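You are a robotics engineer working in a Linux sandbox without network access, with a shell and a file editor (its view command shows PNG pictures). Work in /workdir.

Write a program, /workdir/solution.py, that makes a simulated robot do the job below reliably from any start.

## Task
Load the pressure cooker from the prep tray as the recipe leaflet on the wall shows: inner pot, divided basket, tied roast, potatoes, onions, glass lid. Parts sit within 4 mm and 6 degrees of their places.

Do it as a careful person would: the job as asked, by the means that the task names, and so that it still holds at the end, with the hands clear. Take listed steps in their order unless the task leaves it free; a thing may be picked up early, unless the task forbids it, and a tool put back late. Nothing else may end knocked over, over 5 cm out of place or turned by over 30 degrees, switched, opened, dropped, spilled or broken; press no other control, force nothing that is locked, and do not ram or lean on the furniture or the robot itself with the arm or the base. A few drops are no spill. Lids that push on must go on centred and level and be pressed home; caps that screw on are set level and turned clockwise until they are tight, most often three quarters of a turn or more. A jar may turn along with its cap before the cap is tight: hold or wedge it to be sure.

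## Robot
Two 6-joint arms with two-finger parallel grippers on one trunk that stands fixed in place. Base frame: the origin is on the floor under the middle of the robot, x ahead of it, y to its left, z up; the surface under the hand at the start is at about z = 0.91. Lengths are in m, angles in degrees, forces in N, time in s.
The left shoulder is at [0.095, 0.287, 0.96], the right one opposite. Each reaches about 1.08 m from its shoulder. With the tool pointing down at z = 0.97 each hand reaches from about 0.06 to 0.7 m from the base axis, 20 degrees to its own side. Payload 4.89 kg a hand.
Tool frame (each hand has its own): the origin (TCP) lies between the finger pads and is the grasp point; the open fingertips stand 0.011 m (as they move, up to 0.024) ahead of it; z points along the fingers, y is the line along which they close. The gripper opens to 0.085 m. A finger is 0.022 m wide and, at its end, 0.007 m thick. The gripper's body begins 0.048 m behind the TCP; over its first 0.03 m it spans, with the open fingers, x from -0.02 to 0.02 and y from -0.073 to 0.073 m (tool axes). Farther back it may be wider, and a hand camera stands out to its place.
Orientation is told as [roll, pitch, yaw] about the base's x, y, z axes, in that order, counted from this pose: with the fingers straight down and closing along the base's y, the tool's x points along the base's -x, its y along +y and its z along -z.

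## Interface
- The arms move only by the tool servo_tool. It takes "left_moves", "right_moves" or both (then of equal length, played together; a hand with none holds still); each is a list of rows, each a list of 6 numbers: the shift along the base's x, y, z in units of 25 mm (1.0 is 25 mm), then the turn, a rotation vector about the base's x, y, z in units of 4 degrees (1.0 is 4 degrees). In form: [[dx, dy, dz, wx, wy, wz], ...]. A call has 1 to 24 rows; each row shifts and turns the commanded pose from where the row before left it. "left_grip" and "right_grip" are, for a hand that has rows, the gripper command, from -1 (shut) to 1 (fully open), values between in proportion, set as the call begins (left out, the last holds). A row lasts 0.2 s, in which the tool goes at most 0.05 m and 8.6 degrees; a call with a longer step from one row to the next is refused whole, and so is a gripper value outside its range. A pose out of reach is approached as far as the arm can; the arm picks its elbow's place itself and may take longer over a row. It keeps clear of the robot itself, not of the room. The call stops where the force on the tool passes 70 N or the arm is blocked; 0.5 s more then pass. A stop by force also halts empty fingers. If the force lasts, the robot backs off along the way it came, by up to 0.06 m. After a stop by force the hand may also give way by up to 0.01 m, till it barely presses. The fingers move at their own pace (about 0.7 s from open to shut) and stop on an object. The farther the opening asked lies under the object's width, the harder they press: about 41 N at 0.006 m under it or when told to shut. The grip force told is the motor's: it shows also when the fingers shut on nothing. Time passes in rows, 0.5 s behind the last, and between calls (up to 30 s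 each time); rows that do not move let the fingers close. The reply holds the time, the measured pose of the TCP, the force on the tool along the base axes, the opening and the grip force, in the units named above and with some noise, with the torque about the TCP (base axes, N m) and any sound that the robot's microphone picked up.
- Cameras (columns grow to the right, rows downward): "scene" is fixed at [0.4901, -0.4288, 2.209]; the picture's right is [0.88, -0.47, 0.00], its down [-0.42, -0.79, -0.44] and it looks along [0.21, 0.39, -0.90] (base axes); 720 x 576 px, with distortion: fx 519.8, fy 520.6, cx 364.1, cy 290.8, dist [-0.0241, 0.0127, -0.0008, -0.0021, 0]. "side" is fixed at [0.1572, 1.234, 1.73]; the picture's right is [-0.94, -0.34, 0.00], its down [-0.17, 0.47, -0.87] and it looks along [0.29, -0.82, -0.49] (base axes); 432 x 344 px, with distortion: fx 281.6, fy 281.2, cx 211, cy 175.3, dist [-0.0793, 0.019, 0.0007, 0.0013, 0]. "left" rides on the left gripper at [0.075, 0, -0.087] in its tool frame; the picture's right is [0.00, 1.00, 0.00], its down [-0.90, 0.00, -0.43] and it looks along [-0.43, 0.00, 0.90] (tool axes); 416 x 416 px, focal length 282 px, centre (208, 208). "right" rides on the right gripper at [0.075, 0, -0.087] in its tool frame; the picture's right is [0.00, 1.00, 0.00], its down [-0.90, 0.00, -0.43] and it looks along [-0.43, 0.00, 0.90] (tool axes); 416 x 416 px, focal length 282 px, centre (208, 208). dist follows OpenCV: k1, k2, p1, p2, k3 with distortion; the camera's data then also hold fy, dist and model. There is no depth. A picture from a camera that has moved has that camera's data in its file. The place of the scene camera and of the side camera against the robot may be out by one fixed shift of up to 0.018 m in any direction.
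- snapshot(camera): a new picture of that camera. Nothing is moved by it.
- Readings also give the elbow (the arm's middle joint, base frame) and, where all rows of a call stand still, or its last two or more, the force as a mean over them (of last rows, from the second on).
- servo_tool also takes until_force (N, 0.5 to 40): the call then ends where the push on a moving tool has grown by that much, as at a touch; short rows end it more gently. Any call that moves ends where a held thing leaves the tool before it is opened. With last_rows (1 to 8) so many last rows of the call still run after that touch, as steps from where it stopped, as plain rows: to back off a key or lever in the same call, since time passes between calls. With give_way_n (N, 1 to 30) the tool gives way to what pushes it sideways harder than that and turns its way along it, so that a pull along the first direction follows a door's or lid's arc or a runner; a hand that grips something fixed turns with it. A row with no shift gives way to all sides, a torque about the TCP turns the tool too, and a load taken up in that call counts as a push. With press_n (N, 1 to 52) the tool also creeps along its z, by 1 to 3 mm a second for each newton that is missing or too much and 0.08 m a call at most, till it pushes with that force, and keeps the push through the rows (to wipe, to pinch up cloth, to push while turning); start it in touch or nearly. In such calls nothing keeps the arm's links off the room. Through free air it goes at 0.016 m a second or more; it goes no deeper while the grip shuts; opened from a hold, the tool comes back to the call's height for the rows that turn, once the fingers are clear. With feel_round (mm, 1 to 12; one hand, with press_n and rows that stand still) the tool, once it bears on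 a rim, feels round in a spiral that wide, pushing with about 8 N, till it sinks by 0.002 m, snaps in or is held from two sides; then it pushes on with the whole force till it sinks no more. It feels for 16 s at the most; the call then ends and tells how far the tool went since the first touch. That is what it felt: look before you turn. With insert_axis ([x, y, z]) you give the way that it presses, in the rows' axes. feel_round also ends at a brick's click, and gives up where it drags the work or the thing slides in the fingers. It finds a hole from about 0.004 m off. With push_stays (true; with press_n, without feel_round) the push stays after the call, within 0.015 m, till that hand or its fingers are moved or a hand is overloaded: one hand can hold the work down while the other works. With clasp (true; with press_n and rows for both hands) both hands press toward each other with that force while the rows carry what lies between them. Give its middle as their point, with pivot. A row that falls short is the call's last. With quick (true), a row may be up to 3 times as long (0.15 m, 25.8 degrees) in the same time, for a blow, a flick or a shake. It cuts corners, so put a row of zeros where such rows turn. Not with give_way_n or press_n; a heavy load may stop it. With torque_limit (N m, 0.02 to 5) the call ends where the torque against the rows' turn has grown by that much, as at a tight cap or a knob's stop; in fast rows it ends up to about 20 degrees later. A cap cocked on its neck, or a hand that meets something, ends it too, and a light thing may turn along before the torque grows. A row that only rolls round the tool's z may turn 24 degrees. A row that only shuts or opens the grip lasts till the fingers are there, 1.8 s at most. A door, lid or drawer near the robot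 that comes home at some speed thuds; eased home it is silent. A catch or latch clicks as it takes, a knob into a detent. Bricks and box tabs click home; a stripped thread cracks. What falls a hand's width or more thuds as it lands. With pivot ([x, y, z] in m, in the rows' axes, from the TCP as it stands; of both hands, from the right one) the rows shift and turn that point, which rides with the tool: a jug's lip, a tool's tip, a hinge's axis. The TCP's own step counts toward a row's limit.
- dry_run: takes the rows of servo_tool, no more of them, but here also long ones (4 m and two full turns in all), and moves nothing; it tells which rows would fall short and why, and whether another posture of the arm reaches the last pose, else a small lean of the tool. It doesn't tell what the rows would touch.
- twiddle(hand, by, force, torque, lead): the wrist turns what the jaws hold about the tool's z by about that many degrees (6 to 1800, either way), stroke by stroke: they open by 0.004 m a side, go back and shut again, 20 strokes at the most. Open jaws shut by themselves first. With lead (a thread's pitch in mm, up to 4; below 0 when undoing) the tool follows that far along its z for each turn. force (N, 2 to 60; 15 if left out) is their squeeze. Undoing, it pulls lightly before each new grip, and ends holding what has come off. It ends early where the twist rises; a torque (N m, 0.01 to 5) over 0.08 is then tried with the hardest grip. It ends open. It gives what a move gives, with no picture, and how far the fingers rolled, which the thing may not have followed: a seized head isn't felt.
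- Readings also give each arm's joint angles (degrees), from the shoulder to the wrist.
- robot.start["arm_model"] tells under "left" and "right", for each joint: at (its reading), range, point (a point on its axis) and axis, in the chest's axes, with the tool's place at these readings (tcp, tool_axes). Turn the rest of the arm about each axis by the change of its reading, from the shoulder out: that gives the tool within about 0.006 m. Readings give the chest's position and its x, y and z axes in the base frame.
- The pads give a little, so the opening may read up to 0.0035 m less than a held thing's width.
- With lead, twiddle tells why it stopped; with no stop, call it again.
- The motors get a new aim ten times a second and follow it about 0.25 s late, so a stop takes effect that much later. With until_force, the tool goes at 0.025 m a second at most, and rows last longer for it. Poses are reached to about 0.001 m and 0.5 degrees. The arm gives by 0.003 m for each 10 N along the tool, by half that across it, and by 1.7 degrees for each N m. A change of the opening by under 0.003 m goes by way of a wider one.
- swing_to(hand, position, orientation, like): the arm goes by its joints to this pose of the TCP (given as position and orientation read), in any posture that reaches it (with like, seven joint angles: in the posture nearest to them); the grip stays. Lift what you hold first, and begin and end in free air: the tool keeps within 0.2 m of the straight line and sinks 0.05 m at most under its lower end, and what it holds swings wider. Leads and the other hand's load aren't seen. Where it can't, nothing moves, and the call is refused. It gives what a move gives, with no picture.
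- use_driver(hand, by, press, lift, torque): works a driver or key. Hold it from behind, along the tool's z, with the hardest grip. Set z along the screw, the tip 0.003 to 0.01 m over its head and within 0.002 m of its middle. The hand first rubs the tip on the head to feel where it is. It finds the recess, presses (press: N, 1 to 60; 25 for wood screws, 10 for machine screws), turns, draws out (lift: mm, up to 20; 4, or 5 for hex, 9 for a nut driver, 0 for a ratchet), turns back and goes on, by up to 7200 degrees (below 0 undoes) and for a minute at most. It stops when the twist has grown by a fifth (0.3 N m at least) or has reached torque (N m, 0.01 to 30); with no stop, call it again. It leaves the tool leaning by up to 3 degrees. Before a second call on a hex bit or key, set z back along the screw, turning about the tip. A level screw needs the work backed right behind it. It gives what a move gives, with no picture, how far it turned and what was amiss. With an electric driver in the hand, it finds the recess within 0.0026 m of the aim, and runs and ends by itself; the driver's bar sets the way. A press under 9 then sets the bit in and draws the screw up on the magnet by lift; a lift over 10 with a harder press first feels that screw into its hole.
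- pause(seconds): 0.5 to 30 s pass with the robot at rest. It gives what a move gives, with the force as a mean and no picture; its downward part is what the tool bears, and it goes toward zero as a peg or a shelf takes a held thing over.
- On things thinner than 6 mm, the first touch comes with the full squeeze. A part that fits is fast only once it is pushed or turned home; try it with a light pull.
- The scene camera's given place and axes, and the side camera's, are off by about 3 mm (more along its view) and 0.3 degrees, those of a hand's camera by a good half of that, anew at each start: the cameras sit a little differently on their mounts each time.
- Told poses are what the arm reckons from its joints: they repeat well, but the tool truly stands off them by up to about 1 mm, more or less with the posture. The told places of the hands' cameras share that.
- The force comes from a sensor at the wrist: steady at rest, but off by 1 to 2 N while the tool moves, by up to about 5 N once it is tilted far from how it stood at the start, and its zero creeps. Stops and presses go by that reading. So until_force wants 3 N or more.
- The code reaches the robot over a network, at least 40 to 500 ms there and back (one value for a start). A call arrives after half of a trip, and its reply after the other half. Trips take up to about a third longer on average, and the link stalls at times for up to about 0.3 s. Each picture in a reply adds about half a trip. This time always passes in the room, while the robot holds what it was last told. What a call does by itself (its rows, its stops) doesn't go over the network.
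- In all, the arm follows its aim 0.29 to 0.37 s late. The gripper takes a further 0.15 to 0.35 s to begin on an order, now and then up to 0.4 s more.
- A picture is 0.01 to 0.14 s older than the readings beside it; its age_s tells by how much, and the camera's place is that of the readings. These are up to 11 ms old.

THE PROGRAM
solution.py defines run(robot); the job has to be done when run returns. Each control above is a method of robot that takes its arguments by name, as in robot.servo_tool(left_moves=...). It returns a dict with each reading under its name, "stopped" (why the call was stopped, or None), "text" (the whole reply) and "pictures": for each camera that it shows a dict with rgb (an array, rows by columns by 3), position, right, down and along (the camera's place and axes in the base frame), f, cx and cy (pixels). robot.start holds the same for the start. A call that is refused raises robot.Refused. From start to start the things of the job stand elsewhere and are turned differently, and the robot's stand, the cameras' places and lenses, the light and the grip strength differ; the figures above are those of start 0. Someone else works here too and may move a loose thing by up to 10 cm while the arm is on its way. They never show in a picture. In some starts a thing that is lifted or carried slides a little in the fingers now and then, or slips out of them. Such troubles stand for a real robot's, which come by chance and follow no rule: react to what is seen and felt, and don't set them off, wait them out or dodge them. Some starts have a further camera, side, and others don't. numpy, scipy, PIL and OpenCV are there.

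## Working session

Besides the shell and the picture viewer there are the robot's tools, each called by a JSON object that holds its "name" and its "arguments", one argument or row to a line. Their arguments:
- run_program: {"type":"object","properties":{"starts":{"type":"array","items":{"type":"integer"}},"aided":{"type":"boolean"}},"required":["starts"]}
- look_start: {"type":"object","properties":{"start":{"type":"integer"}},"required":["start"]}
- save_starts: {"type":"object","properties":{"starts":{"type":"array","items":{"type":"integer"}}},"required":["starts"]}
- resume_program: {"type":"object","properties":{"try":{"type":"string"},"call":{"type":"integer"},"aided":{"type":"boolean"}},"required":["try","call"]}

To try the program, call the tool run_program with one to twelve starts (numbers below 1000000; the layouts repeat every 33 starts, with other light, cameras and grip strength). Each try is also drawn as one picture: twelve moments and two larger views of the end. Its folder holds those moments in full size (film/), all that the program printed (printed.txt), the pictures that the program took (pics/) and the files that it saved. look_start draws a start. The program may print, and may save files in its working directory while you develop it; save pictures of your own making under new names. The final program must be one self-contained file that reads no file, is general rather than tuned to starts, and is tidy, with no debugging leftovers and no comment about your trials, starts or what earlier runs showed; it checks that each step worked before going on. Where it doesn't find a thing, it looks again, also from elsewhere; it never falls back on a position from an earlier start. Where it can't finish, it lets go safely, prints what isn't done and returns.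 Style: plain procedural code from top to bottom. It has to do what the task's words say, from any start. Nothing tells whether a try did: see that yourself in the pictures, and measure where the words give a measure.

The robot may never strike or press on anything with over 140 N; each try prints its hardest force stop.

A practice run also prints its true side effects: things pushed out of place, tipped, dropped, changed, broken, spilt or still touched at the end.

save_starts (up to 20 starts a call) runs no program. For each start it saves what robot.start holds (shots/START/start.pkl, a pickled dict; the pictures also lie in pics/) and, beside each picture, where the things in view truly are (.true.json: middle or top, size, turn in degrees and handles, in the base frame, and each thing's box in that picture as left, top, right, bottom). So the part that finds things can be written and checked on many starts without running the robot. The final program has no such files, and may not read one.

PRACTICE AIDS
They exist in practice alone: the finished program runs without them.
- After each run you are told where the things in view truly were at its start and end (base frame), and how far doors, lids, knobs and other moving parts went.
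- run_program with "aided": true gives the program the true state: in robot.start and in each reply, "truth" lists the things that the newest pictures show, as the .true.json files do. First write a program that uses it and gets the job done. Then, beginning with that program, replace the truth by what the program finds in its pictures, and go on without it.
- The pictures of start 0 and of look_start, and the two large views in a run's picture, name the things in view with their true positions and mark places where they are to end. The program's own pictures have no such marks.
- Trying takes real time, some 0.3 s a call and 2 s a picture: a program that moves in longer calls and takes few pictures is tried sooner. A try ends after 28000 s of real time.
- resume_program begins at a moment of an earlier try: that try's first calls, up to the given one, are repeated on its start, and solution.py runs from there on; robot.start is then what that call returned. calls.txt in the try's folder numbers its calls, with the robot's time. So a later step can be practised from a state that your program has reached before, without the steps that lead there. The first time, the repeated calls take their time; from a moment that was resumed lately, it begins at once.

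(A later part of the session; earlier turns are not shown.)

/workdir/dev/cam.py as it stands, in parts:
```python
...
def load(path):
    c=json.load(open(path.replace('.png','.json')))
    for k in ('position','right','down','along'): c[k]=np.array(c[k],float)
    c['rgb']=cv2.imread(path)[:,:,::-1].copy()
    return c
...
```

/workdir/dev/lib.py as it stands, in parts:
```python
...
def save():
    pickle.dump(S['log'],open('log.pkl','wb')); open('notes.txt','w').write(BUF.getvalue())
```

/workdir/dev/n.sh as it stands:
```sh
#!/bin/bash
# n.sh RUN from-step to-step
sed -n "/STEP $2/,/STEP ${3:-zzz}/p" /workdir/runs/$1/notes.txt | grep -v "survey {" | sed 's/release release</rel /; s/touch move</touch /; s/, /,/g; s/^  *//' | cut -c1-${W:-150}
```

```bash
cd /workdir && for s in 46 35 37 40 44 63 38; do echo "== $s $(grep 'see_basket<vegetable' runs/028_start$s/notes.txt | sed 's/.*score //; s/ err / /; s/,0.0\] yaw/]/; s/, 0.0\] yaw/]/; s/ TRUE.*//' | tr '\n' '|')"; done; W=150 dev/n.sh 028_start37 'second onion' 'lid' | grep -v "^#[0-9]* close\|^yaw\|see_basket\|grasp<\|fetch"
```

```text
== 46 0.82 [-0.2,0.2] 5.6|0.79 [-0.2,0.2] 3.6|0.78 [-0.6,0.2] 7.2|0.80 [-0.6,0.2] 1.2|0.80 [-0.6,0.3] 0.9|0.84 [0.2,0.1] 1.9|0.80 [0.1,-0.0] 6.1|0.93 [0.1,-0.0] -0.5|0.84 [0.1,0.1] -0.4|0.85 [0.1,0.1] -0.4|
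== 35 0.92 [0.2,-0.9] 2.2|0.93 [0.1,-0.8] 1.0|0.94 [0.2,-0.8] 2.3|0.94 [0.2,-0.9] 1.3|0.97 [0.4,-0.8] 2.3|0.96 [0.4,-0.4] 0.1|0.97 [0.5,-0.5] 0.0|1.02 [0.4,-0.2] 1.1|0.94 [0.8,-0.4] 0.3|
== 37 0.96 [-1.4,0.0] -0.6|0.97 [-1.6,-0.1] -0.6|0.97 [-1.3,-0.3] 1.8|0.93 [-1.3,-0.3] -0.6|0.96 [-1.4,-0.3] -0.4|0.95 [-1.6,0.0] -0.6|0.97 [-1.4,0.0] -0.6|0.95 [-1.4,0.4] 0.7|0.95 [-0.8,0.3] 0.8|0.98 [-1.2,0.5] 0.9|0.95 [-1.2,0.5] 1.3|0.98 [-1.1,0.4] 0.2|0.91 [-1.1,0.4] 0.2|0.95 [-1.2,0.4] 0.9|0.95 [-1.0,0.5] 1.3|
== 40 0.99 [-0.5,0.3] 1.7|0.96 [-0.5,0.4] 1.8|1.03 [-0.5,0.3] 2.0|0.89 [-0.7,0.3] 1.1|0.92 [-0.5,0.6] 1.0|
== 44 0.81 [0.2,0.1] 1.7|0.83 [0.3,0.3] -1.3|0.82 [0.6,0.3] -1.7|0.81 [0.5,0.3] -1.3|0.88 [0.3,0.7] -2.4|0.86 [0.2,0.7] 1.0|0.89 [0.0,0.6] -1.4|0.88 [0.0,0.5] -1.0|0.88 [0.0,0.9] -1.5|
== 63 1.08 [0.3,-0.5] -1.1|1.00 [0.4,-0.3] -0.3|1.07 [0.2,0.1] 0.8|1.04 [0.6,0.1] 0.5|1.08 [0.3,0.1] 0.4|1.08 [0.4,0.3] 0.4|
== 38 1.03 [0.0,0.1] 0.8|1.03 [0.3,-0.1] -2.6|
#324 STEP second onion t772
#334 shut t794 p[-289.9,-537.2,954.0] o[0.0,-13.3,0.1] F[-0.3,-0.6,2.8] w0.0435 g39 
#340 rel put_vegetable t817 p[-25.1,64.4,1068.1] o[0.1,-13.0,111.9] F[-0.2,0.4,0.1] w0.0435 g39 
#349 vegetable_placed onion score 0.91 err [-0.3,0.0,0.0] TRUE [26.0,62.0,1036.0] y-17 t0
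#349 vegetable_placed onion score 0.74 err [-0.2,0.2,0.0] TRUE [-26.0,67.0,1036.0] y41 t0
#358 rel slide<vegetable_placed t858 p[-25.1,64.2,1068.2] o[0.1,-13.1,111.8] F[-0.4,0.7,3.0] w0.0364 g1 
#367 vegetable_placed onion score 0.89 err [-0.5,0.2,0.0] TRUE [26.0,62.0,1036.0] y-17 t0
#367 vegetable_placed onion score 0.74 err [-0.6,-0.2,0.0] TRUE [-26.0,68.0,1036.0] y42 t0
#376 rel slide<vegetable_placed t900 p[-26.0,65.2,1068.9] o[-0.2,-12.7,112.0] F[-0.2,0.5,2.6] w0.0364 g1 
#385 vegetable_placed onion score 0.89 err [-0.5,-0.1,0.0] TRUE [26.0,62.0,1036.0] y-17 t0
#385 vegetable_placed onion score 0.70 err [-1.0,0.0,0.0] TRUE [-26.0,67.0,1036.0] y42 t0
#393 MISHAP move<slide<vegetable_placed stopped in row 3 (left hand): the held thing left the tool;  t940 p[-26.9,65.8,1069.2] o[0.0,-13.0,112.3] F[-0
PRINT second onion: stopped in row 3 (left hand): the held thing left the tool; the commanded pose is now the measured one
#393 rel let_go t940 p[-26.9,65.8,1069.2] o[0.0,-13.0,112.3] F[-0.2,0.4,0.2] w0.0364 g0 
#401 vegetable_placed onion score 0.91 err [-0.4,0.2,0.0] TRUE [26.0,62.0,1036.0] y-17 t0
#401 vegetable_placed onion score 0.75 err [-0.9,0.2,0.0] TRUE [-27.0,67.0,1036.0] y43 t0
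#409 MISHAP move<slide<vegetable_placed stopped in row 3 (left hand): the held thing left the tool;  t978 p[-25.4,65.8,1069.3] o[-0.3,-12.9,111.2] F[0
PRINT second onion: stopped in row 3 (left hand): the held thing left the tool; the commanded pose is now the measured one
#409 rel let_go t978 p[-25.4,65.8,1069.3] o[-0.3,-12.9,111.2] F[0.0,-0.3,0.3] w0.0360 g0 
#417 vegetable_placed onion score 0.90 err [-0.6,-0.2,0.0] TRUE [26.0,62.0,1036.0] y-17 t0
#417 vegetable_placed onion score 0.74 err [-1.0,-0.0,0.0] TRUE [-25.0,67.0,1036.0] y45 t0
#426 rel slide<vegetable_placed t1018 p[-24.8,65.2,1068.7] o[0.2,-12.8,111.1] F[0.5,0.1,2.4] w0.0364 g0 
#435 vegetable_placed onion score 0.89 err [-0.7,0.1,0.0] TRUE [26.0,62.0,1036.0] y-17 t0
#435 vegetable_placed onion score 0.74 err [-1.3,0.1,0.0] TRUE [-25.0,67.0,1036.0] y45 t0
#444 rel slide<vegetable_placed t1060 p[-26.1,65.2,1069.1] o[-0.1,-13.1,112.1] F[-0.1,0.5,3.3] w0.0364 g1 
#453 vegetable_placed onion score 0.92 err [-0.5,0.1,0.0] TRUE [26.0,62.0,1036.0] y-17 t0
#453 vegetable_placed onion score 0.72 err [-0.3,0.3,0.0] TRUE [-26.0,66.0,1036.0] y45 t0
#453 STEP lid t1079
```

```bash
cd /workdir && cat > dev/t21.py <<'E'
import sys; sys.path.insert(0,'/workdir/dev')
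from h2 import *
from PIL import Image
ims=[]
for s,call in ((38,223),(46,367),(46,198),(44,None),(35,None),(63,None)):
    L=pickle.load(open(f'/workdir/runs/028_start{s}/log.pkl','rb'))
    E=[e for e in L if 'vegetable_placed' in e['tag']]
    e=min(E,key=lambda e:abs(e['call']-call)) if call else E[-1 if s!=35 else 4]
    ims.append((255*(e['pic']['rgb']/255.)**0.7).astype(np.uint8))
Image.fromarray(np.vstack([np.hstack(ims[:3]),np.hstack(ims[3:])])).save('/workdir/view/a.png')
E
python3 dev/t21.py
```

```text
(no output)
```

View /workdir/view/a.png

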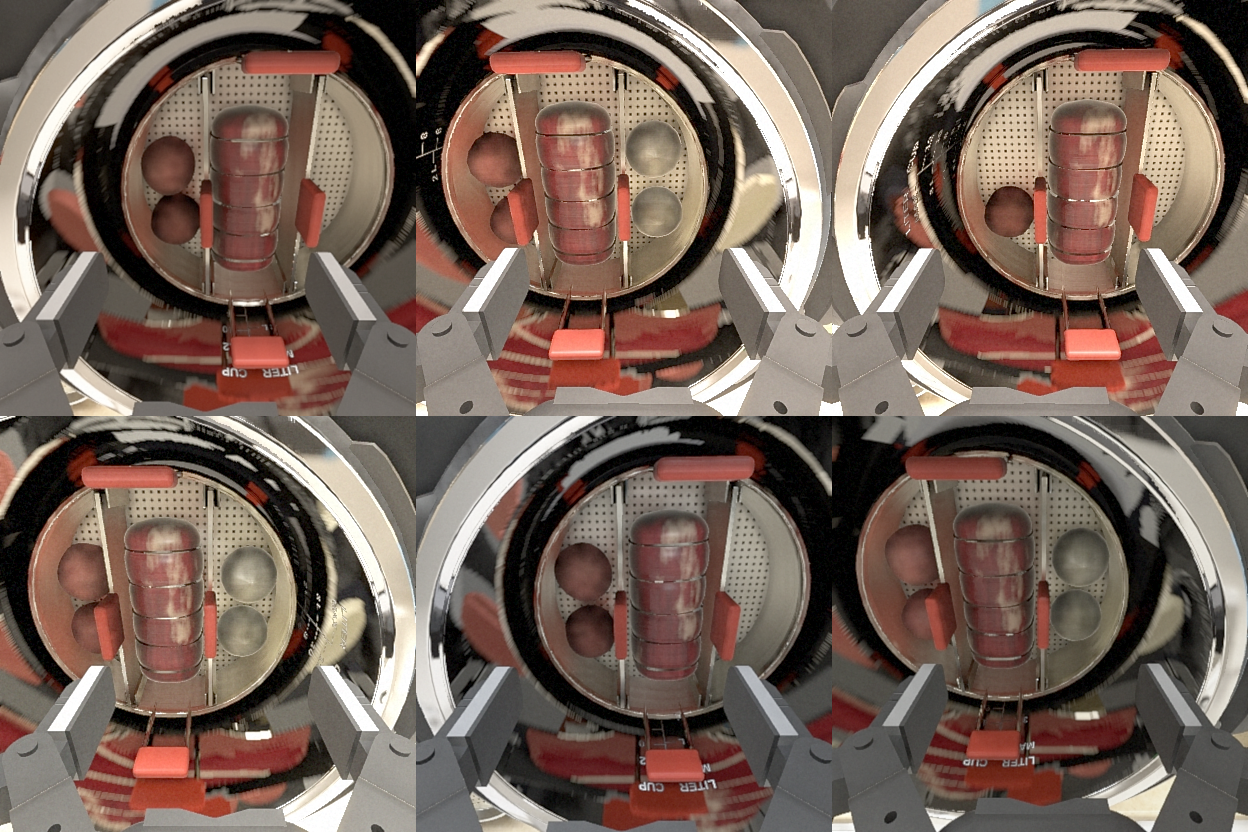

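```bash
cd /workdir && wc -l dev/sol.py && sed -n 1,420p dev/sol.py
```

```text
1017 dev/sol.py
"""Load the pressure cooker: inner pot, basket, two dividers, roast, potatoes, onions, glass lid.

Things are found by fitting outline models to the edges in the hand cameras' pictures. A hand's turn is the
robot's roll, pitch and yaw: at zero the fingers point along -z, close along y and have the camera at -x.
"""
import itertools
from types import SimpleNamespace

import cv2
import numpy as np
from scipy.spatial.transform import Rotation

UP = np.array([0.0, 0.0, 1.0])
TCP = np.zeros(3)
CAMERA = np.array([-0.075, 0.0, 0.087])
SIGHT = np.array([0.4305, 0.0, -0.9026])
SHOULDERS = {'left': np.array([0.06, 0.42, 0.96]), 'right': np.array([0.06, -0.42, 0.96])}
PARKS = {'left': np.array([0.42, 0.5, 1.36]), 'right': np.array([0.3, -0.62, 1.3])}
REACH = 0.808
OPEN = 0.085
COUNTER = 0.91
CLEAR = 1.22  # at this height of the TCP an empty hand passes over the cooker
POT_RIM, BASKET_FOOT, DIVIDER_FOOT, ROAST_AXIS, LID_FOOT = 1.161, 1.0, 1.014, 1.042, 1.1545  # heights once loaded
FACET = 18  # the pot's wall and the lid's skirt have flats this many degrees apart


class Mishap(Exception):
    """A step went wrong; another try may mend it."""


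class Missing(Exception):
    """A thing is nowhere to be seen."""


# ---------------------------------------------------------------- geometry

def rpy(roll, pitch, yaw):
    return Rotation.from_euler('xyz', [roll, pitch, yaw], degrees=True)


def heading(yaw):
    return np.array([np.cos(np.radians(yaw)), np.sin(np.radians(yaw)), 0.0])


def at(place, height):
    return np.array([place[0], place[1], height])


def spot(place, yaw, along, across, height):
    return at(place + along * heading(yaw) + across * heading(yaw + 90), height)


def unit(vector):
    return vector / np.linalg.norm(vector)


def gap(one, other):
    """The level distance between two places."""
    return np.hypot(one[0] - other[0], one[1] - other[1])


def axis_yaw(yaw):
    """The yaw, within -90 to 90, of something that looks the same from both ends."""
    return (yaw + 90) % 180 - 90


def tip_length(width):
    """How far the fingertips stand ahead of the TCP at this opening."""
    return 0.024 - 0.0572 * (1 - np.cos(np.arcsin((width / 2 - 0.005) / 0.0572)))


# ---------------------------------------------------------------- pictures

def project(view, points):
    local = (points - view.eye) @ view.axes.T
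    return local[..., :2] / np.maximum(local[..., 2:], 1e-3) * view.f + view.centre


def sample(image, pixels):
    """Interpolated values of an image at an array of pixels; 0 outside of it."""
    flat = pixels.reshape(-1, 2).astype(np.float32)
    padded = np.resize(flat, (-(-len(flat) // 1024), 1024, 2))
    values = cv2.remap(image, padded, None, cv2.INTER_LINEAR).reshape(-1, *image.shape[2:])
    return values[:len(flat)].reshape(pixels.shape[:-1] + image.shape[2:])


def gripper_mask(view, width):
    """1 where a hand camera sees past its own gripper, else 0."""
    half, tip = width / 2, -tip_length(width)
    finger = [(0.011, half + y, tip + z) for y in (0, 0.0135) for z in (0, 0.04)]
    links = [(0.019, half + 0.002, tip + 0.043), (0.014, half + 0.014, tip + 0.03), (0.014, half + 0.033, tip + 0.047),
             (0.014, 0.066 + 0.24 * half, 0.06 + 0.55 * half), (0.019, 0.006, 0.08)]
    palm = [(0.015, y, z) for y in (-0.001, 0.033) for z in (0.046, 0.08)]
    free = np.ones(view.tones.shape[:2], np.float32)
    for part, side in itertools.product((finger, links, palm), (1, -1)):
        corners = view.tcp + view.turn.apply(np.vstack([np.array(part) * [x, side, 1] for x in (1, -1)]))
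        cv2.fillConvexPoly(free, cv2.convexHull(project(view, corners).astype(np.int32)), 0)
    return cv2.erode(free, np.ones((7, 7)), borderValue=0)


def make_view(picture, tcp, turn, width, mount, counter):
    """A picture, as log brightness, redness and yellowness, with its camera and the counter's tones in it."""
    red, green, blue = np.log(picture['rgb'].astype(np.float32) + 10).transpose(2, 0, 1)
    view = SimpleNamespace(tones=np.dstack([(red + green + blue) / 3, red - green, green - blue]), edges={},
                           eye=np.array(picture['position']) + turn.apply(mount), tcp=tcp, turn=turn,
                           axes=np.array([picture['right'], picture['down'], picture['along']]),
                           f=picture['f'], centre=np.array([picture['cx'], picture['cy']]), counter=counter)
    view.free = gripper_mask(view, width)
    return view


SIDED_CUES = {'dark': [1, 0, 0], 'light': [-1, 0, 0], 'red': [0, -1, 0], 'pale': [0, 1, 0]}
PLAIN_CUES = {'any': [1, 1.5, 1.5], 'tint': [1, 6, 5]}


def edge_field(view, cue, blur):
    """Edges evened out for contrast: for a sided cue they point away from that side, else their angle is doubled."""
    if (cue, blur) not in view.edges:
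        tones = cv2.GaussianBlur(view.tones * np.float32({**SIDED_CUES, **PLAIN_CUES}[cue]), (0, 0), blur)
        dv, du = np.gradient(tones, axis=(0, 1))
        power = (du ** 2 + dv ** 2).sum(2)
        if cue in PLAIN_CUES:
            field = np.dstack([(du ** 2 - dv ** 2).sum(2), 2 * (du * dv).sum(2)]) / np.sqrt(power + 1e-9)[..., None]
        else:
            field = np.dstack([du.sum(2), dv.sum(2)])
        level = np.sqrt(cv2.GaussianBlur(power, (0, 0), 2 + 2 * blur)) + 0.03 / blur
        view.edges[cue, blur] = field / level[..., None]
    return view.edges[cue, blur]


def mount_error(views):
    """Where a camera sits against its told place, from the light strips on the sides of the open finger pads."""
    along, across = np.linspace(-0.004, 0.0235, 20), np.linspace(0.045, 0.0485, 12)
    strip = [(np.full(20, 0.044), along, (-1, 0)), (np.full(20, 0.0495), along, (1, 0)),
             (across, np.full(12, 0.0255), (0, 1))]
    best = np.zeros(3)
    for blur, step, span in ((2.0, 0.0008, 8), (0.8, 0.0002, 5)):
        shifts = best + step * np.array(list(itertools.product(range(-span, span + 1), repeat=3)))
        scores = np.zeros(len(shifts))
        for view, (y, z, (ny, nz)), side in itertools.product(views, strip, (1, -1)):
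            points = np.c_[np.full(len(y), -0.011), side * y, z]
            beside = points[0] + 0.001 * np.array([0, side * ny, nz])
            first, last, outer = project(view, view.tcp + view.turn.apply([points[0], points[-1], beside]))
            normal = unit((last - first)[::-1] * [1, -1])
            normal *= np.sign(normal @ (outer - first))
            pixels = project(view, view.tcp + (points - shifts[:, None]) @ view.turn.as_matrix().T)
            scores += (sample(edge_field(view, 'light', blur), pixels) @ normal).sum(1)
        best = shifts[scores.argmax()]
    return best


def counter_tones(views):
    """The usual tones of the front of the counter."""
    grid = np.array([[x, y, COUNTER] for x in np.arange(0.33, 0.62, 0.01) for y in np.arange(-0.6, 1.0, 0.01)])
    tones = [sample(view.tones, project(view, grid))[sample(view.free, project(view, grid)) > 0.99] for view in views]
    return np.median(np.vstack(tones), 0)


# ---------------------------------------------------------------- outline models

def outline(cue, length, width=None, corner=None, top=0.0, bottom=None, swell=0.0, across=None, count=72):
    """A level circle (length is its radius) or rounded box (half sizes), swollen all round by swell.

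    With across, the box lies crosswise at that distance along the thing's own x.
    """
    width = length if width is None else width
    corner = width if corner is None else corner
    angles = np.linspace(0, 2 * np.pi, 720, endpoint=False) + 1e-3
    normals = np.c_[np.cos(angles), np.sin(angles)]
    path = np.sign(normals) * [length - corner, width - corner] + corner * normals
    swollen = path + swell * normals
    steps = np.linalg.norm(np.roll(swollen, -1, axis=0) - swollen, axis=1)
    marks = (np.arange(count) + 0.5) / count * steps.sum()
    x, y, nx, ny = (np.interp(marks, np.cumsum(steps) - steps, values, period=steps.sum())
                    for values in (*path.T, *normals.T))
    if across is not None:
        x, y, nx, ny = across - y, x, -ny, nx
    return SimpleNamespace(cue=cue, points=np.c_[x, y, np.full(count, top)], normals=np.c_[nx, ny, np.zeros(count)],
                           depth=0.0 if bottom is None else top - bottom, swell=swell)


def trace(part, view, places, turns):
    """Pixels and outward picture normals of an outline for many poses at once."""
    eyes = np.einsum('cji,cj->ci', turns, view.eye - places)
    rays = part.points - eyes[:, None]
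    rays[..., 2] -= part.depth * ((rays * part.normals).sum(2) < 0)
    outward = np.cross(np.cross(part.normals, UP), rays)
    outward /= np.linalg.norm(outward, axis=2, keepdims=True)
    to_camera = (view.axes @ turns).transpose(0, 2, 1)
    local = (rays + part.swell * outward) @ to_camera
    normals = (outward @ to_camera)[..., :2]
    pixels = local[..., :2] / np.maximum(local[..., 2:], 1e-3) * view.f + view.centre
    return pixels, normals / np.linalg.norm(normals, axis=2, keepdims=True)


def match(model, views, places, turns, blur=0.8):
    """How well the model's outlines lie on edges, for many places and turns at once."""
    places = np.atleast_2d(places)
    turns = np.broadcast_to(turns.as_matrix(), (len(places), 3, 3))
    total, seen = np.zeros(len(places)), np.zeros(len(places))
    for view, part in itertools.product(views, model):
        near = (np.abs(project(view, places) - view.centre) < 2 * view.centre).all(1)
        if not near.any():
            continue
        pixels, normals = trace(part, view, places[near], turns[near])
        if part.cue in PLAIN_CUES:
            normals = np.dstack([normals[..., 0] ** 2 - normals[..., 1] ** 2, 2 * normals[..., 0] * normals[..., 1]])
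        free = sample(view.free, pixels)
        total[near] += (free * (sample(edge_field(view, part.cue, blur), pixels) * normals).sum(2)).sum(1)
        seen[near] += free.sum(1)
    return total / np.maximum(seen, 0.6 * sum(len(part.points) for part in model))


def refine(model, views, place, turn, twists, pivot=None, span=1):
    """Climb to the best match nearby along twists (rows of a shift and a turn about the pivot), first span wide."""
    pivot = place if pivot is None else pivot
    for blur, scale in ((2.0, 1), (1.3, 0.5), (0.8, 0.2), (0.8, 0.07)):
        for _ in range(8):
            counts = sorted(range(-span, span + 1), key=abs)
            moves = scale * np.array(list(itertools.product(counts, repeat=len(twists)))) @ twists
            swings = Rotation.from_rotvec(moves[:, 3:], degrees=True)
            places = pivot + swings.apply(place - pivot) + moves[:, :3]
            scores = match(model, views, places, swings * turn, blur)
            best, span = int(scores.argmax()), 1
            place, turn, pivot = places[best], swings[best] * turn, pivot + moves[best, :3]
            if best == 0:
                break
    return SimpleNamespace(place=place, turn=turn, yaw=turn.as_euler('xyz', degrees=True)[2], score=scores[best])


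SHIFTS = np.array([[0.002, 0, 0, 0, 0, 0], [0, 0.002, 0, 0, 0, 0]])
SPIN = np.array([[0, 0, 0, 0, 0, 2.0]])
SHIFTS_AND_SPIN = np.vstack([SHIFTS, SPIN])


def line(yaw):
    """The twists of a fit that may only shift along yaw."""
    return np.array([np.r_[0.002 * heading(yaw), 0, 0, 0]])


# model: outlines about the thing's origin; rest: the origin's height on the counter; good: the least score of a fit;
# twists: how a fit may vary; blur: of the first search, in pixels; skin: a height over the origin and the range of
# tones there against the counter's; area: where it is sought, as a middle and half sizes from the cooker; look: the
# height over the origin, distance, elevation and azimuth of a close look; hover: the height of the last look and the
# share of its score that the fit must keep there; opening: of the fingers as they come; widths: as they hold it.
COOKER = SimpleNamespace(
    name='cooker', model=[outline('dark', 0.1151, top=-0.0013, count=120)],
    rest=1.152, good=0.7, twists=SHIFTS, blur=3.0, skin=None, area=((0.8, 0.25), (0.2, 0.4)), look=(0.0, 0.28, 70, 0))
HANDLES = [outline('dark', 0.0473, 0.015, top=-0.0127, across=x, count=48) for x in (0.15, -0.15)]
POT = SimpleNamespace(
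    name='inner pot', model=[outline('any', 0.1205), outline('any', 0.1081, top=-0.004, count=96)],
    rest=1.075, good=0.55, twists=SHIFTS, blur=3.0, skin=None, area=((-0.28, 0.36), (0.18, 0.25)),
    look=(0.0, 0.3, 80, 0), hover=(0.11, 0.17), opening=0.04, widths=(0.007, 0.016))
HELD_POT = [outline('any', 0.1205, count=360), outline('any', 0.1081, top=-0.004, count=360),
            outline('light', 0.08, top=-0.163, count=96), outline('light', 0.1, top=-0.163, count=96)]
BASKET = SimpleNamespace(
    name='basket', model=[outline('any', 0.097, top=0.069, count=96)]
    + [outline('red', 0.0152, 0.0004, 0.0003, 0.127, 0.1115, 0.0037, across=x, count=36) for x in (0.09, -0.09)],
    rest=0.913, good=0.55, twists=SHIFTS_AND_SPIN, blur=3.0, skin=None, area=((-0.31, 0.05), (0.18, 0.25)),
    look=(0.066, 0.27, 80, 0), hover=(0.07, 0.6), opening=0.035, widths=(0.005, 0.011))
DIVIDER = SimpleNamespace(
    name='divider', model=[outline('red', 0.0175, 0.0015, 0.0003, 0.079, 0.055, 0.0024, count=48)],
    rest=0.914, good=0.8, twists=SHIFTS_AND_SPIN, blur=2.0, skin=(0.07, (-2.0, 0.4, -0.3), (0.6, 1.6, 0.16)),
    area=((-0.3, -0.18), (0.18, 0.2)), look=(0.066, 0.2, 75, 0), hover=(0.06, 0.6), opening=0.03, widths=(0.005, 0.011))
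ROAST = SimpleNamespace(
    name='roast', model=[outline(cue, 0.0505, 0.0115, 0.004, 0.0075, -0.0075, 0.0163) for cue in ('red', 'any')]
    + [outline('pale', 0.011, 0.0014, 0.0003, top=0.028, across=0.024 * k, count=16) for k in range(-2, 3)],
    rest=0.942, good=0.48, twists=SHIFTS_AND_SPIN, blur=3.0, skin=(0.0, (-2.0, 0.15, -0.35), (0.6, 1.2, 0.15)),
    area=((-0.31, -0.27), (0.18, 0.2)), look=(0.0, 0.22, 75, 0), hover=(0.07, 0.6), opening=OPEN, widths=(0.048, 0.064))
POTATO = SimpleNamespace(
    name='potato', model=[outline('red', 0.0001, top=-0.001, swell=0.0226, count=48)],
    rest=0.934, good=0.7, twists=SHIFTS, blur=2.0, skin=(0.0, (-1.2, 0.26, -0.25), (0.6, 0.7, 0.13)),
    area=((-0.31, -0.42), (0.21, 0.32)), look=(0.0, 0.22, 70, 0), hover=(0.06, 0.6), opening=0.062, widths=(0.038, 0.05))
ONION = SimpleNamespace(
    name='onion', model=[outline('tint', 0.0003, top=-0.0025, swell=0.0225, count=48)],
    rest=0.935, good=0.65, twists=SHIFTS, blur=2.0, skin=(0.0, (-0.6, -0.2, -0.13), (1.2, 0.08, 0.16)),
    area=((-0.31, -0.42), (0.21, 0.32)), look=(0.0, 0.22, 70, 0), hover=(0.06, 0.6), opening=0.062, widths=(0.038, 0.05))
LID = SimpleNamespace(
    name='lid', model=[outline('any', 0.1205, top=0.0104, count=96),
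                       outline('dark', 0.0166, top=0.0426, bottom=0.024, swell=0.006, count=48)],
    rest=0.91, good=0.55, twists=SHIFTS, blur=3.0, skin=(0.045, (-4.0, -0.4, -0.6), (-0.6, 0.2, 0.2)),
    area=((-0.08, 0.3), (0.25, 0.18)), look=(0.02, 0.33, 55, 25), hover=(0.07, 0.6), opening=0.065, widths=(0.035, 0.05))
VENT = [outline('dark', 0.0022, top=0.017, count=24)]


def has_skin(thing, view, places):
    """Which of these places have the thing's colour."""
    height, low, high = thing.skin
    pixels = project(view, places + height * UP)
    tones = sample(cv2.blur(view.tones, (3, 3) if thing is DIVIDER else (9, 9)), pixels) - view.counter
    return (sample(view.free, pixels) > 0.5) & (tones > low).all(1) & (tones < high).all(1)


def search(thing, views, middle, half_sizes):
    """Fits, best first, of what looks like the thing in a level rectangle."""
    step = 0.003 * thing.blur * (views[0].eye[2] - middle[2]) + 0.0005
    xs, ys = (np.arange(-half, half, step) for half in half_sizes)
    grid = middle + [[x, y, 0] for x in xs for y in ys]
    if thing.skin:
        grid = grid[np.any([has_skin(thing, view, grid) for view in views], 0)]
    if not len(grid):
        return []
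    turned = len(thing.twists) > 2
    rough, yaws = thing.model[:1] if turned else thing.model, range(-90, 90, 15) if turned and thing.skin else [0]
    scores = np.max([match(rough, views, grid, rpy(0, 0, yaw), thing.blur) for yaw in yaws], 0)
    turns = Rotation.from_rotvec(np.outer(range(-90, 90, 3) if turned else [0], UP), degrees=True)
    fits = []
    while len(fits) < 8 and scores.max() > 0.1:
        place = grid[scores.argmax()]
        scores[np.linalg.norm(grid - place, axis=1) < 0.02] = 0
        best = match(thing.model, views, np.tile(place, (len(turns), 1)), turns, thing.blur).argmax()
        fits.append(refine(thing.model, views, place, turns[int(best)], thing.twists, span=2))
    fits.sort(key=lambda fit: -fit.score)
    return [fit for n, fit in enumerate(fits) if all(gap(fit.place, other.place) > 0.03 for other in fits[:n])]


# ---------------------------------------------------------------- moving

def pose(job, hand):
    return np.array(job.now[hand + '_position']), rpy(*job.now[hand + '_orientation'])


def stretch(hand, tcp, turn):
    """How far the upper arm and the forearm must span for this pose."""
    fingers, side = turn.apply(-UP), np.sign(SHOULDERS[hand][1])
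    wrist = tcp - 0.242 * fingers - SHOULDERS[hand]
    swing = np.arctan2(wrist[1], wrist[0]) + side * np.arcsin(min(1, 0.134 / np.hypot(wrist[0], wrist[1])))
    normal = heading(np.degrees(swing) + 90)
    return np.linalg.norm(wrist + side * 0.134 * normal - 0.1 * unit(np.cross(fingers, normal)))


def within_reach(hand, point, turn, offset):
    """The pose that brings the hand's offset to point, leaning outward no more than the arm needs."""
    axis = unit(np.cross(point - SHOULDERS[hand], UP))
    for lean in np.arange(0, 45, 0.25):
        leaned = Rotation.from_rotvec(lean * axis, degrees=True) * turn
        if stretch(hand, point - leaned.apply(offset), leaned) <= REACH:
            break
    return point - leaned.apply(offset), leaned


def least_pitch(point, yaw, offset=TCP):
    """The pitch nearest to upright at which the left hand brings its offset to point."""
    turns = {pitch: rpy(0, pitch, yaw) for pitch in range(0, -40, -1)}
    return next((pitch for pitch, turn in turns.items()
                 if stretch('left', point - turn.apply(offset), turn) < REACH - 0.002), -40)


def rows_between(poses):
    return np.array([np.r_[(b[0] - a[0]) / 0.025, (b[1] * a[1].inv()).as_rotvec(degrees=True) / 4]
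                     for a, b in zip(poses, poses[1:])])


def servo(job, hand, rows, **options):
    """Play rows; tell whether the touch that was asked for ended them."""
    job.now = job.robot.servo_tool(**{hand + '_moves': np.array(rows, float).tolist()}, **options)
    stopped = job.now['stopped']
    if stopped and 'as much as was asked' not in stopped:
        raise Mishap(stopped)
    return bool(stopped)


def move(job, hand, point, turn=None, offset=TCP, step=0.04, guard=None):
    """Bring a point of the hand straight to point, step a row; tell how far short a touch of guard N stopped it."""
    turn = job.turns[hand] = job.turns[hand] if turn is None else turn
    start = pose(job, hand)
    origin, angles = start[0] + start[1].apply(offset), start[1].as_euler('xyz', degrees=True)
    swing = turn.as_euler('xyz', degrees=True) - angles
    count, excess = 1, 1
    while True:
        count = int(np.ceil(count * excess))
        shares = np.arange(1, count + 1) / count
        if guard is None:
            shares -= 0.1 * np.sin(2 * np.pi * shares)
        poses = [start] + [within_reach(hand, origin + share * (point - origin), rpy(*angles + share * swing), offset)
                           for share in shares]
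        rows = rows_between(poses + poses[-1:])
        excess = (np.linalg.norm(rows.reshape(-1, 2, 3), axis=2) * [0.025 / step, 0.5]).max()
        if excess <= 1.02 or count > 150:
            break
    options = {} if guard is None else {'until_force': guard}
    touched = any(servo(job, hand, rows[first:first + 24], **options) for first in range(0, len(rows), 24))
    short = np.linalg.norm(pose(job, hand)[0] - poses[-1][0])
    if short > 0.01 and not touched:
        raise Mishap('the arm does not reach there')
    return short if touched else 0.0


def shift(job, hand, by, step=0.015):
    move(job, hand, pose(job, hand)[0] + by, step=step)


def travel(job, hand, point, turn, offset=TCP, height=CLEAR, step=0.04):
    """Go to a pose; unless it is near, by way of a height at which the hand clears everything."""
    here, there = pose(job, hand)[0], point - turn.apply(offset)
    if gap(here, there) > 0.13:
        if here[2] < height - 0.005:
            move(job, hand, at(here, height), step=step)
        if there[2] < height - 0.005:
            move(job, hand, at(there, height), turn, step=step)
    move(job, hand, point, turn, offset, step)


def lower(job, hand, point, turn=None, offset=TCP, step=0.004, guard=6):
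    """Feel the way to point, going on after a mere brush; tell how far short of it the hand stays."""
    short = move(job, hand, point, turn, offset, step, guard)
    for _ in range(3):
        if short < 0.002:
            break
        short, before = move(job, hand, point, turn, offset, step, guard), short
        if before - short < 0.001:
            break
    return short


def set_grip(job, hand, width):
    if abs(job.now[hand + '_gripper_width'] - width) > 0.001 or job.now[hand + '_grip_force'] > 5:
        servo(job, hand, [np.zeros(6)], **{hand + '_grip': min(1.0, width / 0.0425 - 1)})
```

```bash
cd /workdir && sed -n 420,760p dev/sol.py
```

```text
def park(job, hand):
    travel(job, hand, PARKS[hand], rpy(0, 0, 0))


# ---------------------------------------------------------------- finding

def photo(job, hand):
    picture = job.robot.snapshot(camera=hand)['pictures'][hand]
    return make_view(picture, *pose(job, hand), job.now[hand + '_gripper_width'], job.mounts[hand], job.counter[hand])


def survey(job):
    """Look along the counter with both hands, each time from elsewhere; calibrate their cameras and note leads."""
    ahead, aside = ((0.43, 0.0), (0.38, 0.08), (0.48, -0.08))[job.surveys % 3]
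    job.surveys += 1
    overview = []
    park(job, 'right')
    for hand, stops in (('left', (0.72, 0.44, 0.16)), ('right', (-0.15, -0.45))):
        views, job.mounts[hand] = [], np.zeros(3)
        for y in stops:
            travel(job, hand, np.array([ahead, y + aside, 1.4]), rpy(0, 0, 0))
            set_grip(job, hand, OPEN)
            views.append(photo(job, hand))
        park(job, hand)
        job.mounts[hand], job.counter[hand] = mount_error(views), counter_tones(views)
        for view in views:
            view.eye, view.counter = view.eye + view.turn.apply(job.mounts[hand]), job.counter[hand]
        overview += views
    cooker = job.cooker
    if cooker is None:
        job.leads[COOKER.name] = sightings(COOKER, overview, np.zeros(3))
        if not job.leads[COOKER.name]:
            return
        cooker = job.leads[COOKER.name][0]
    for thing in (POT, BASKET, DIVIDER, ROAST, POTATO, ONION, LID):
        job.leads[thing.name] = sightings(thing, overview, cooker)


def sightings(thing, views, origin):
    """The places, most likely first, at which distant views show such a thing."""
    middle, half_sizes = thing.area
    fits = search(thing, views, at(origin[:2] + middle, thing.rest), half_sizes)
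    return [fit.place for fit in fits if fit.score > 0.8 * thing.good]


def look_at(job, hand, point, distance, elevation, azimuth):
    travel(job, hand, point, rpy(0, elevation - 64.5, azimuth), CAMERA + distance * SIGHT)
    set_grip(job, hand, OPEN)
    return photo(job, hand)


def look_closely(job, hand, thing, guess):
    """The fit of the thing nearest to guess, from a picture centred on it; None if there is none."""
    height, *standpoint = thing.look
    for _ in range(3):
        view = look_at(job, hand, at(guess, thing.rest + height), *standpoint)
        fits = [fit for fit in search(thing, [view], at(guess, thing.rest), (0.13, 0.13)) if fit.score > thing.good]
        if not fits:
            return None
        fit = min(fits, key=lambda fit: gap(fit.place, guess))
        fit.view = view
        if gap(fit.place, guess) < 0.03:
            return fit
        guess = fit.place
    return None


def take_turn(job, thing, place):
    """The left hand does the loading; the right one fetches vegetables that lie too far off for it."""
    hand = 'right' if thing in (POTATO, ONION) and gap(place, SHOULDERS['left']) > 0.81 else 'left'
    if hand != job.hand:
        park(job, job.hand)
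        job.hand = hand
    return hand


def find(job, thing):
    """Bring a hand over such a thing and give its fit; when the leads run out, survey the counter again."""
    for again in range(3):
        if again:
            survey(job)
        leads = job.leads.get(thing.name, [])
        while leads:
            fit = look_closely(job, take_turn(job, thing, leads[0]), thing, leads[0])
            if fit is None:
                leads.pop(0)
                continue
            leads[0] = fit.place
            if job.hand == take_turn(job, thing, fit.place):
                return fit
    raise Missing(f'no {thing.name} is to be seen')


def look_at_cooker(job):
    take_turn(job, COOKER, job.cooker)
    return look_at(job, 'left', job.cooker, *COOKER.look[1:])


def peek(job, across=0.0):
    """A picture of the inside of the pot, from just over its rim."""
    take_turn(job, COOKER, job.cooker)
    travel(job, 'left', spot(job.cooker, job.yaw, -0.01, across, 1.2), rpy(0, 0, job.yaw))
    set_grip(job, 'left', OPEN)
    shift(job, 'left', -0.03 * UP)
    view = photo(job, 'left')
    shift(job, 'left', 0.05 * UP)
    return view


# ---------------------------------------------------------------- holding

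def grasp(job, thing, fit, point, turn, depth):
    """Take hold with the hand's point depth ahead of the TCP at point, after a last look from just above.

    Gives the hold: the hand's pose, and the thing's origin and turn in the hand's axes.
    """
    hand, offset = job.hand, -depth * UP
    travel(job, hand, point + turn.apply(thing.hover[0] * UP), turn, offset)
    set_grip(job, hand, thing.opening)
    view = photo(job, hand)
    latest = refine(thing.model, [fit.view, view], fit.place, fit.turn, thing.twists)
    if match(thing.model, [view], latest.place, latest.turn)[0] < thing.hover[1] * fit.score:
        raise Mishap(f'the {thing.name} is no longer where it was seen')
    change = latest.turn * fit.turn.inv()
    point, turn = latest.place + change.apply(point - fit.place), change * turn
    move(job, hand, point + turn.apply((thing.hover[0] - 0.02) * UP), turn, offset, step=0.015)
    if move(job, hand, point, turn, offset, step=0.005, guard=8) > 0.003:
        raise Mishap(f'the fingers met something on their way to the {thing.name}')
    tcp, turn = within_reach(hand, point, turn, offset)
    job.hold = SimpleNamespace(thing=thing, tcp=tcp, turn=turn, offset=turn.inv().apply(latest.place - tcp),
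                               twist=turn.inv() * latest.turn)
    squeeze(job, thing)
    check_hold(job)
    return job.hold


def squeeze(job, thing):
    """Shut the fingers: on the roast only until they hold it, since it is soft."""
    for width in np.arange(0.052, 0.0485, -0.0008) if thing is ROAST else [0.0]:
        servo(job, job.hand, np.zeros((2, 6)), **{job.hand + '_grip': width / 0.0425 - 1})
        if job.now[job.hand + '_grip_force'] > 17:
            break


def holding(job):
    low, high = job.hold.thing.widths
    return low < job.now[job.hand + '_gripper_width'] < high and job.now[job.hand + '_grip_force'] > 8


def check_hold(job):
    if not holding(job):
        raise Mishap(f'the {job.hold.thing.name} is not in the fingers')


def lift(job, height):
    """Ease the held thing off its support and raise the TCP to height."""
    job.lifted = True
    shift(job, job.hand, 0.03 * UP, step=0.01)
    check_hold(job)
    move(job, job.hand, at(job.hold.tcp, height), step=0.025)
    check_hold(job)


def release(job, width, height=CLEAR):
    set_grip(job, job.hand, width)
    job.hold = None
    here = pose(job, job.hand)[0]
    move(job, job.hand, at(here, min(here[2] + 0.04, height)), step=0.01)
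    move(job, job.hand, at(here, height), step=0.025)


def let_go(job):
    """After a mishap: put back what is still held, open the fingers a little and raise the hand."""
    hand, hold = job.hand, job.hold
    if hold and job.lifted and holding(job):
        try:
            travel(job, hand, hold.tcp + 0.04 * UP, hold.turn, height=1.33, step=0.025)
            lower(job, hand, hold.tcp)
        except Mishap as mishap:
            print(f'While putting the {hold.thing.name} back: {mishap}')
    width = job.now[hand + '_gripper_width'] + 0.012 * (job.now[hand + '_grip_force'] > 5)
    release(job, min(OPEN, width), max(CLEAR, pose(job, hand)[0][2]))


def reachable(job, poses):
    """Whether the hand can pass through these poses."""
    poses = [pose(job, job.hand)] + poses
    return 'every row is in reach' in job.robot.dry_run(**{job.hand + '_moves': rows_between(poses).tolist()})['text']


# ---------------------------------------------------------------- the steps

def find_cooker(job):
    fit = find(job, COOKER)
    yaws = np.arange(-45, 45, 0.5)
    turns = Rotation.from_rotvec(np.outer(yaws + 90, UP), degrees=True)
    job.cooker = fit.place
    job.yaw = yaws[match(HANDLES, [fit.view], np.tile(fit.place, (len(yaws), 1)), turns, 1.3).argmax()]


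def cooker_found(job):
    return job.cooker is not None


def note_miss(job, name, miss, turned=0.0):
    """Keep, for the report at the end, how far a thing stays off its place."""
    job.flaws.pop(name, None)
    if miss > 0.004 or abs(turned) > 6:
        job.flaws[name] = f'{miss * 1000:.0f} mm and {abs(turned):.0f} degrees off'


def pot_grip(fit, azimuth):
    """Where the fingertips go, and the hand's turn, for the pot's wall on the side that faces away from azimuth."""
    turn = rpy(-11.5, 0, 90 + azimuth)
    return fit.place - 0.051 * UP - 0.11 * heading(azimuth) - turn.apply([0, 0.005, 0]), turn


def put_pot(job):
    """Take the pot by a flat of its near wall and lower it until the outer finger meets the cooker's ring."""
    fit = find(job, POT)
    for middle in range(0, -60, -FACET):
        point, turn = pot_grip(fit, middle)
        if reachable(job, [(point + turn.apply(back * UP), turn) for back in (0.15, 0.024)]):
            break
    for azimuth in (middle, middle - FACET / 3, middle - 2 * FACET / 3):
        if job.hold:
            release(job, POT.opening, 1.13)
        hold = grasp(job, POT, fit, *pot_grip(fit, azimuth), 0.024)
        if job.now['left_gripper_width'] < 0.0107:
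            break
    tcp, turn = pose(job, 'left')
    swung = refine(HELD_POT, [photo(job, 'left')], at(tcp + 0.109 * heading(azimuth), POT.rest), fit.turn,
                   line(azimuth + 90), span=5)
    hold.offset[0] = turn.inv().apply(swung.place - tcp)[0]
    lift(job, 1.315)
    turn = rpy(-11.5, 0, 90 + job.yaw - FACET / 2)
    move(job, 'left', np.array([min(tcp[0], job.cooker[0] - 0.11), job.cooker[1], 1.315]), turn, step=0.025)
    check_hold(job)
    bottom = hold.offset + hold.twist.apply([0.0, 0.0, -0.165])
    move(job, 'left', job.cooker + 0.025 * UP, turn, bottom, step=0.02)
    if lower(job, 'left', job.cooker - 0.08 * UP, turn, bottom, step=0.005) > 0.005:
        raise Mishap('the pot catches on the cooker')
    move(job, 'left', job.cooker - 0.15 * UP, turn, bottom, step=0.003, guard=5)
    shift(job, 'left', 0.002 * UP)
    for width in np.arange(0.0135, 0.036, 0.0035):
        set_grip(job, 'left', width)
    release(job, 0.04)


def pot_placed(job, slack=0.0015):
    """Whether the pot is in the cooker; if it is off the middle, it is first slid there by its rim."""
    azimuth = job.yaw - FACET / 2
    for tries_left in range(3, -1, -1):
        view = look_at_cooker(job)
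        fit = refine(POT.model, [view], at(job.cooker, POT_RIM), rpy(0, 0, 0), SHIFTS, span=4)
        if match(POT.model[:1], [view], fit.place, fit.turn)[0] < 0.66:
            return False
        job.pot = fit.place
        if gap(job.pot, job.cooker) < slack or not tries_left:
            break
        tcp = at(job.pot - 0.1118 * heading(azimuth), 1.178)
        slide(job, tcp, rpy(0, 0, 90 + azimuth), (0.03, 0), job.pot, job.cooker)
    note_miss(job, POT.name, gap(job.pot, job.cooker))
    return True


def slide(job, tcp, turn, widths, place, goal, spin=0.0):
    """Pinch a thing that stands in the cooker, ease its weight, and shift its middle from place to goal with a spin.

    The widths are the fingers' as they come and go, and the one that they are to shut to.
    """
    offset = turn.inv().apply(at(place, tcp[2]) - tcp)
    travel(job, 'left', at(tcp, 1.2), turn)
    set_grip(job, 'left', widths[0])
    if lower(job, 'left', tcp, step=0.005, guard=6) < 0.003:
        set_grip(job, 'left', widths[1])
        move(job, 'left', at(place, tcp[2] + 0.0017), turn, offset)
        move(job, 'left', at(goal, tcp[2] + 0.0017), rpy(0, 0, spin) * turn, offset, step=0.002)
        move(job, 'left', at(goal, tcp[2]), offset=offset)
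    release(job, widths[0])


def put_basket(job):
    """Take the basket by its near grip and stand it in the pot with the grips front and back."""
    fit = find(job, BASKET)
    yaw = axis_yaw(fit.yaw)
    side = 1 if yaw < 0 else -1
    hold = grasp(job, BASKET, fit, spot(fit.place, yaw, -0.09, 0, 1.031), rpy(0, 0, yaw + 90 * side), 0.024)
    lift(job, 1.33)
    turn, middle = rpy(0, 0, job.yaw + 90 * side), (job.cooker + job.pot) / 2
    move(job, 'left', spot(middle, job.yaw, -0.33, 0, 1.33), turn, step=0.025)
    check_hold(job)
    move(job, 'left', at(middle, 1.195), turn, hold.offset, step=0.025)
    if lower(job, 'left', at(middle, 1.075), turn, hold.offset, step=0.005) > 0.01:
        raise Mishap('the basket catches on the pot')
    turn = rpy(0, 3, 0) * turn
    lower(job, 'left', spot(middle, job.yaw, -0.001, 0, 1.05), turn, hold.offset, step=0.005)
    lower(job, 'left', spot(middle, job.yaw, -0.001, 0, BASKET_FOOT), turn, hold.offset, step=0.003, guard=5)
    shift(job, 'left', 0.002 * UP)
    release(job, 0.015)


def see_basket(job, view):
    fit = refine(BASKET.model, [view], job.basket.place, job.basket.turn, SHIFTS_AND_SPIN, span=4)
    if fit.score > 0.72:
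        job.basket = fit
    return fit is job.basket


def basket_placed(job, slack=0.0017):
    """Whether the basket stands in the pot; if it is off its place, it is first slid there by its far grip's ends."""
    pot_placed(job, slack)
    middle = at((job.cooker + job.pot) / 2, BASKET_FOOT)
    job.basket = SimpleNamespace(place=middle, turn=rpy(0, 0, job.yaw))
    for tries_left in range(3, -1, -1):
        if not see_basket(job, peek(job)):
            return False
        place, yaw = job.basket.place, job.basket.yaw
        if gap(place, middle) < slack and abs(job.yaw - yaw) < 1200 * slack or not tries_left:
            break
        tips = in_basket(job, 0.085 - max(0, (place - middle) @ heading(yaw)), 0, 1.118)
        turn = rpy(0, min(-10, least_pitch(tips + 0.01 * heading(yaw), yaw, -0.022 * UP)), yaw)
        slide(job, tips + turn.apply(0.022 * UP), turn, (0.048, 0), place, middle, job.yaw - yaw)
    note_miss(job, BASKET.name, gap(place, job.cooker), job.yaw - yaw)
    return True


def in_basket(job, along, across, height):
    return spot(job.basket.place, job.basket.yaw, along, across, height)


def put_divider(job, side):
    """Take a divider by its tab and let it down into the basket's guides."""
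    fit = find(job, DIVIDER)
    slot = in_basket(job, 0, side * 0.035, DIVIDER_FOOT)
    pitch = max(-9, least_pitch(at(slot, 1.155), 0))
    hold = grasp(job, DIVIDER, fit, fit.place + 0.082 * UP, rpy(0, pitch, axis_yaw(fit.yaw)), 0.007)
    lift(job, 1.29)
    turn = rpy(0, pitch, job.basket.yaw)
    move(job, 'left', at(slot, 1.2), turn, hold.offset, step=0.03)
```

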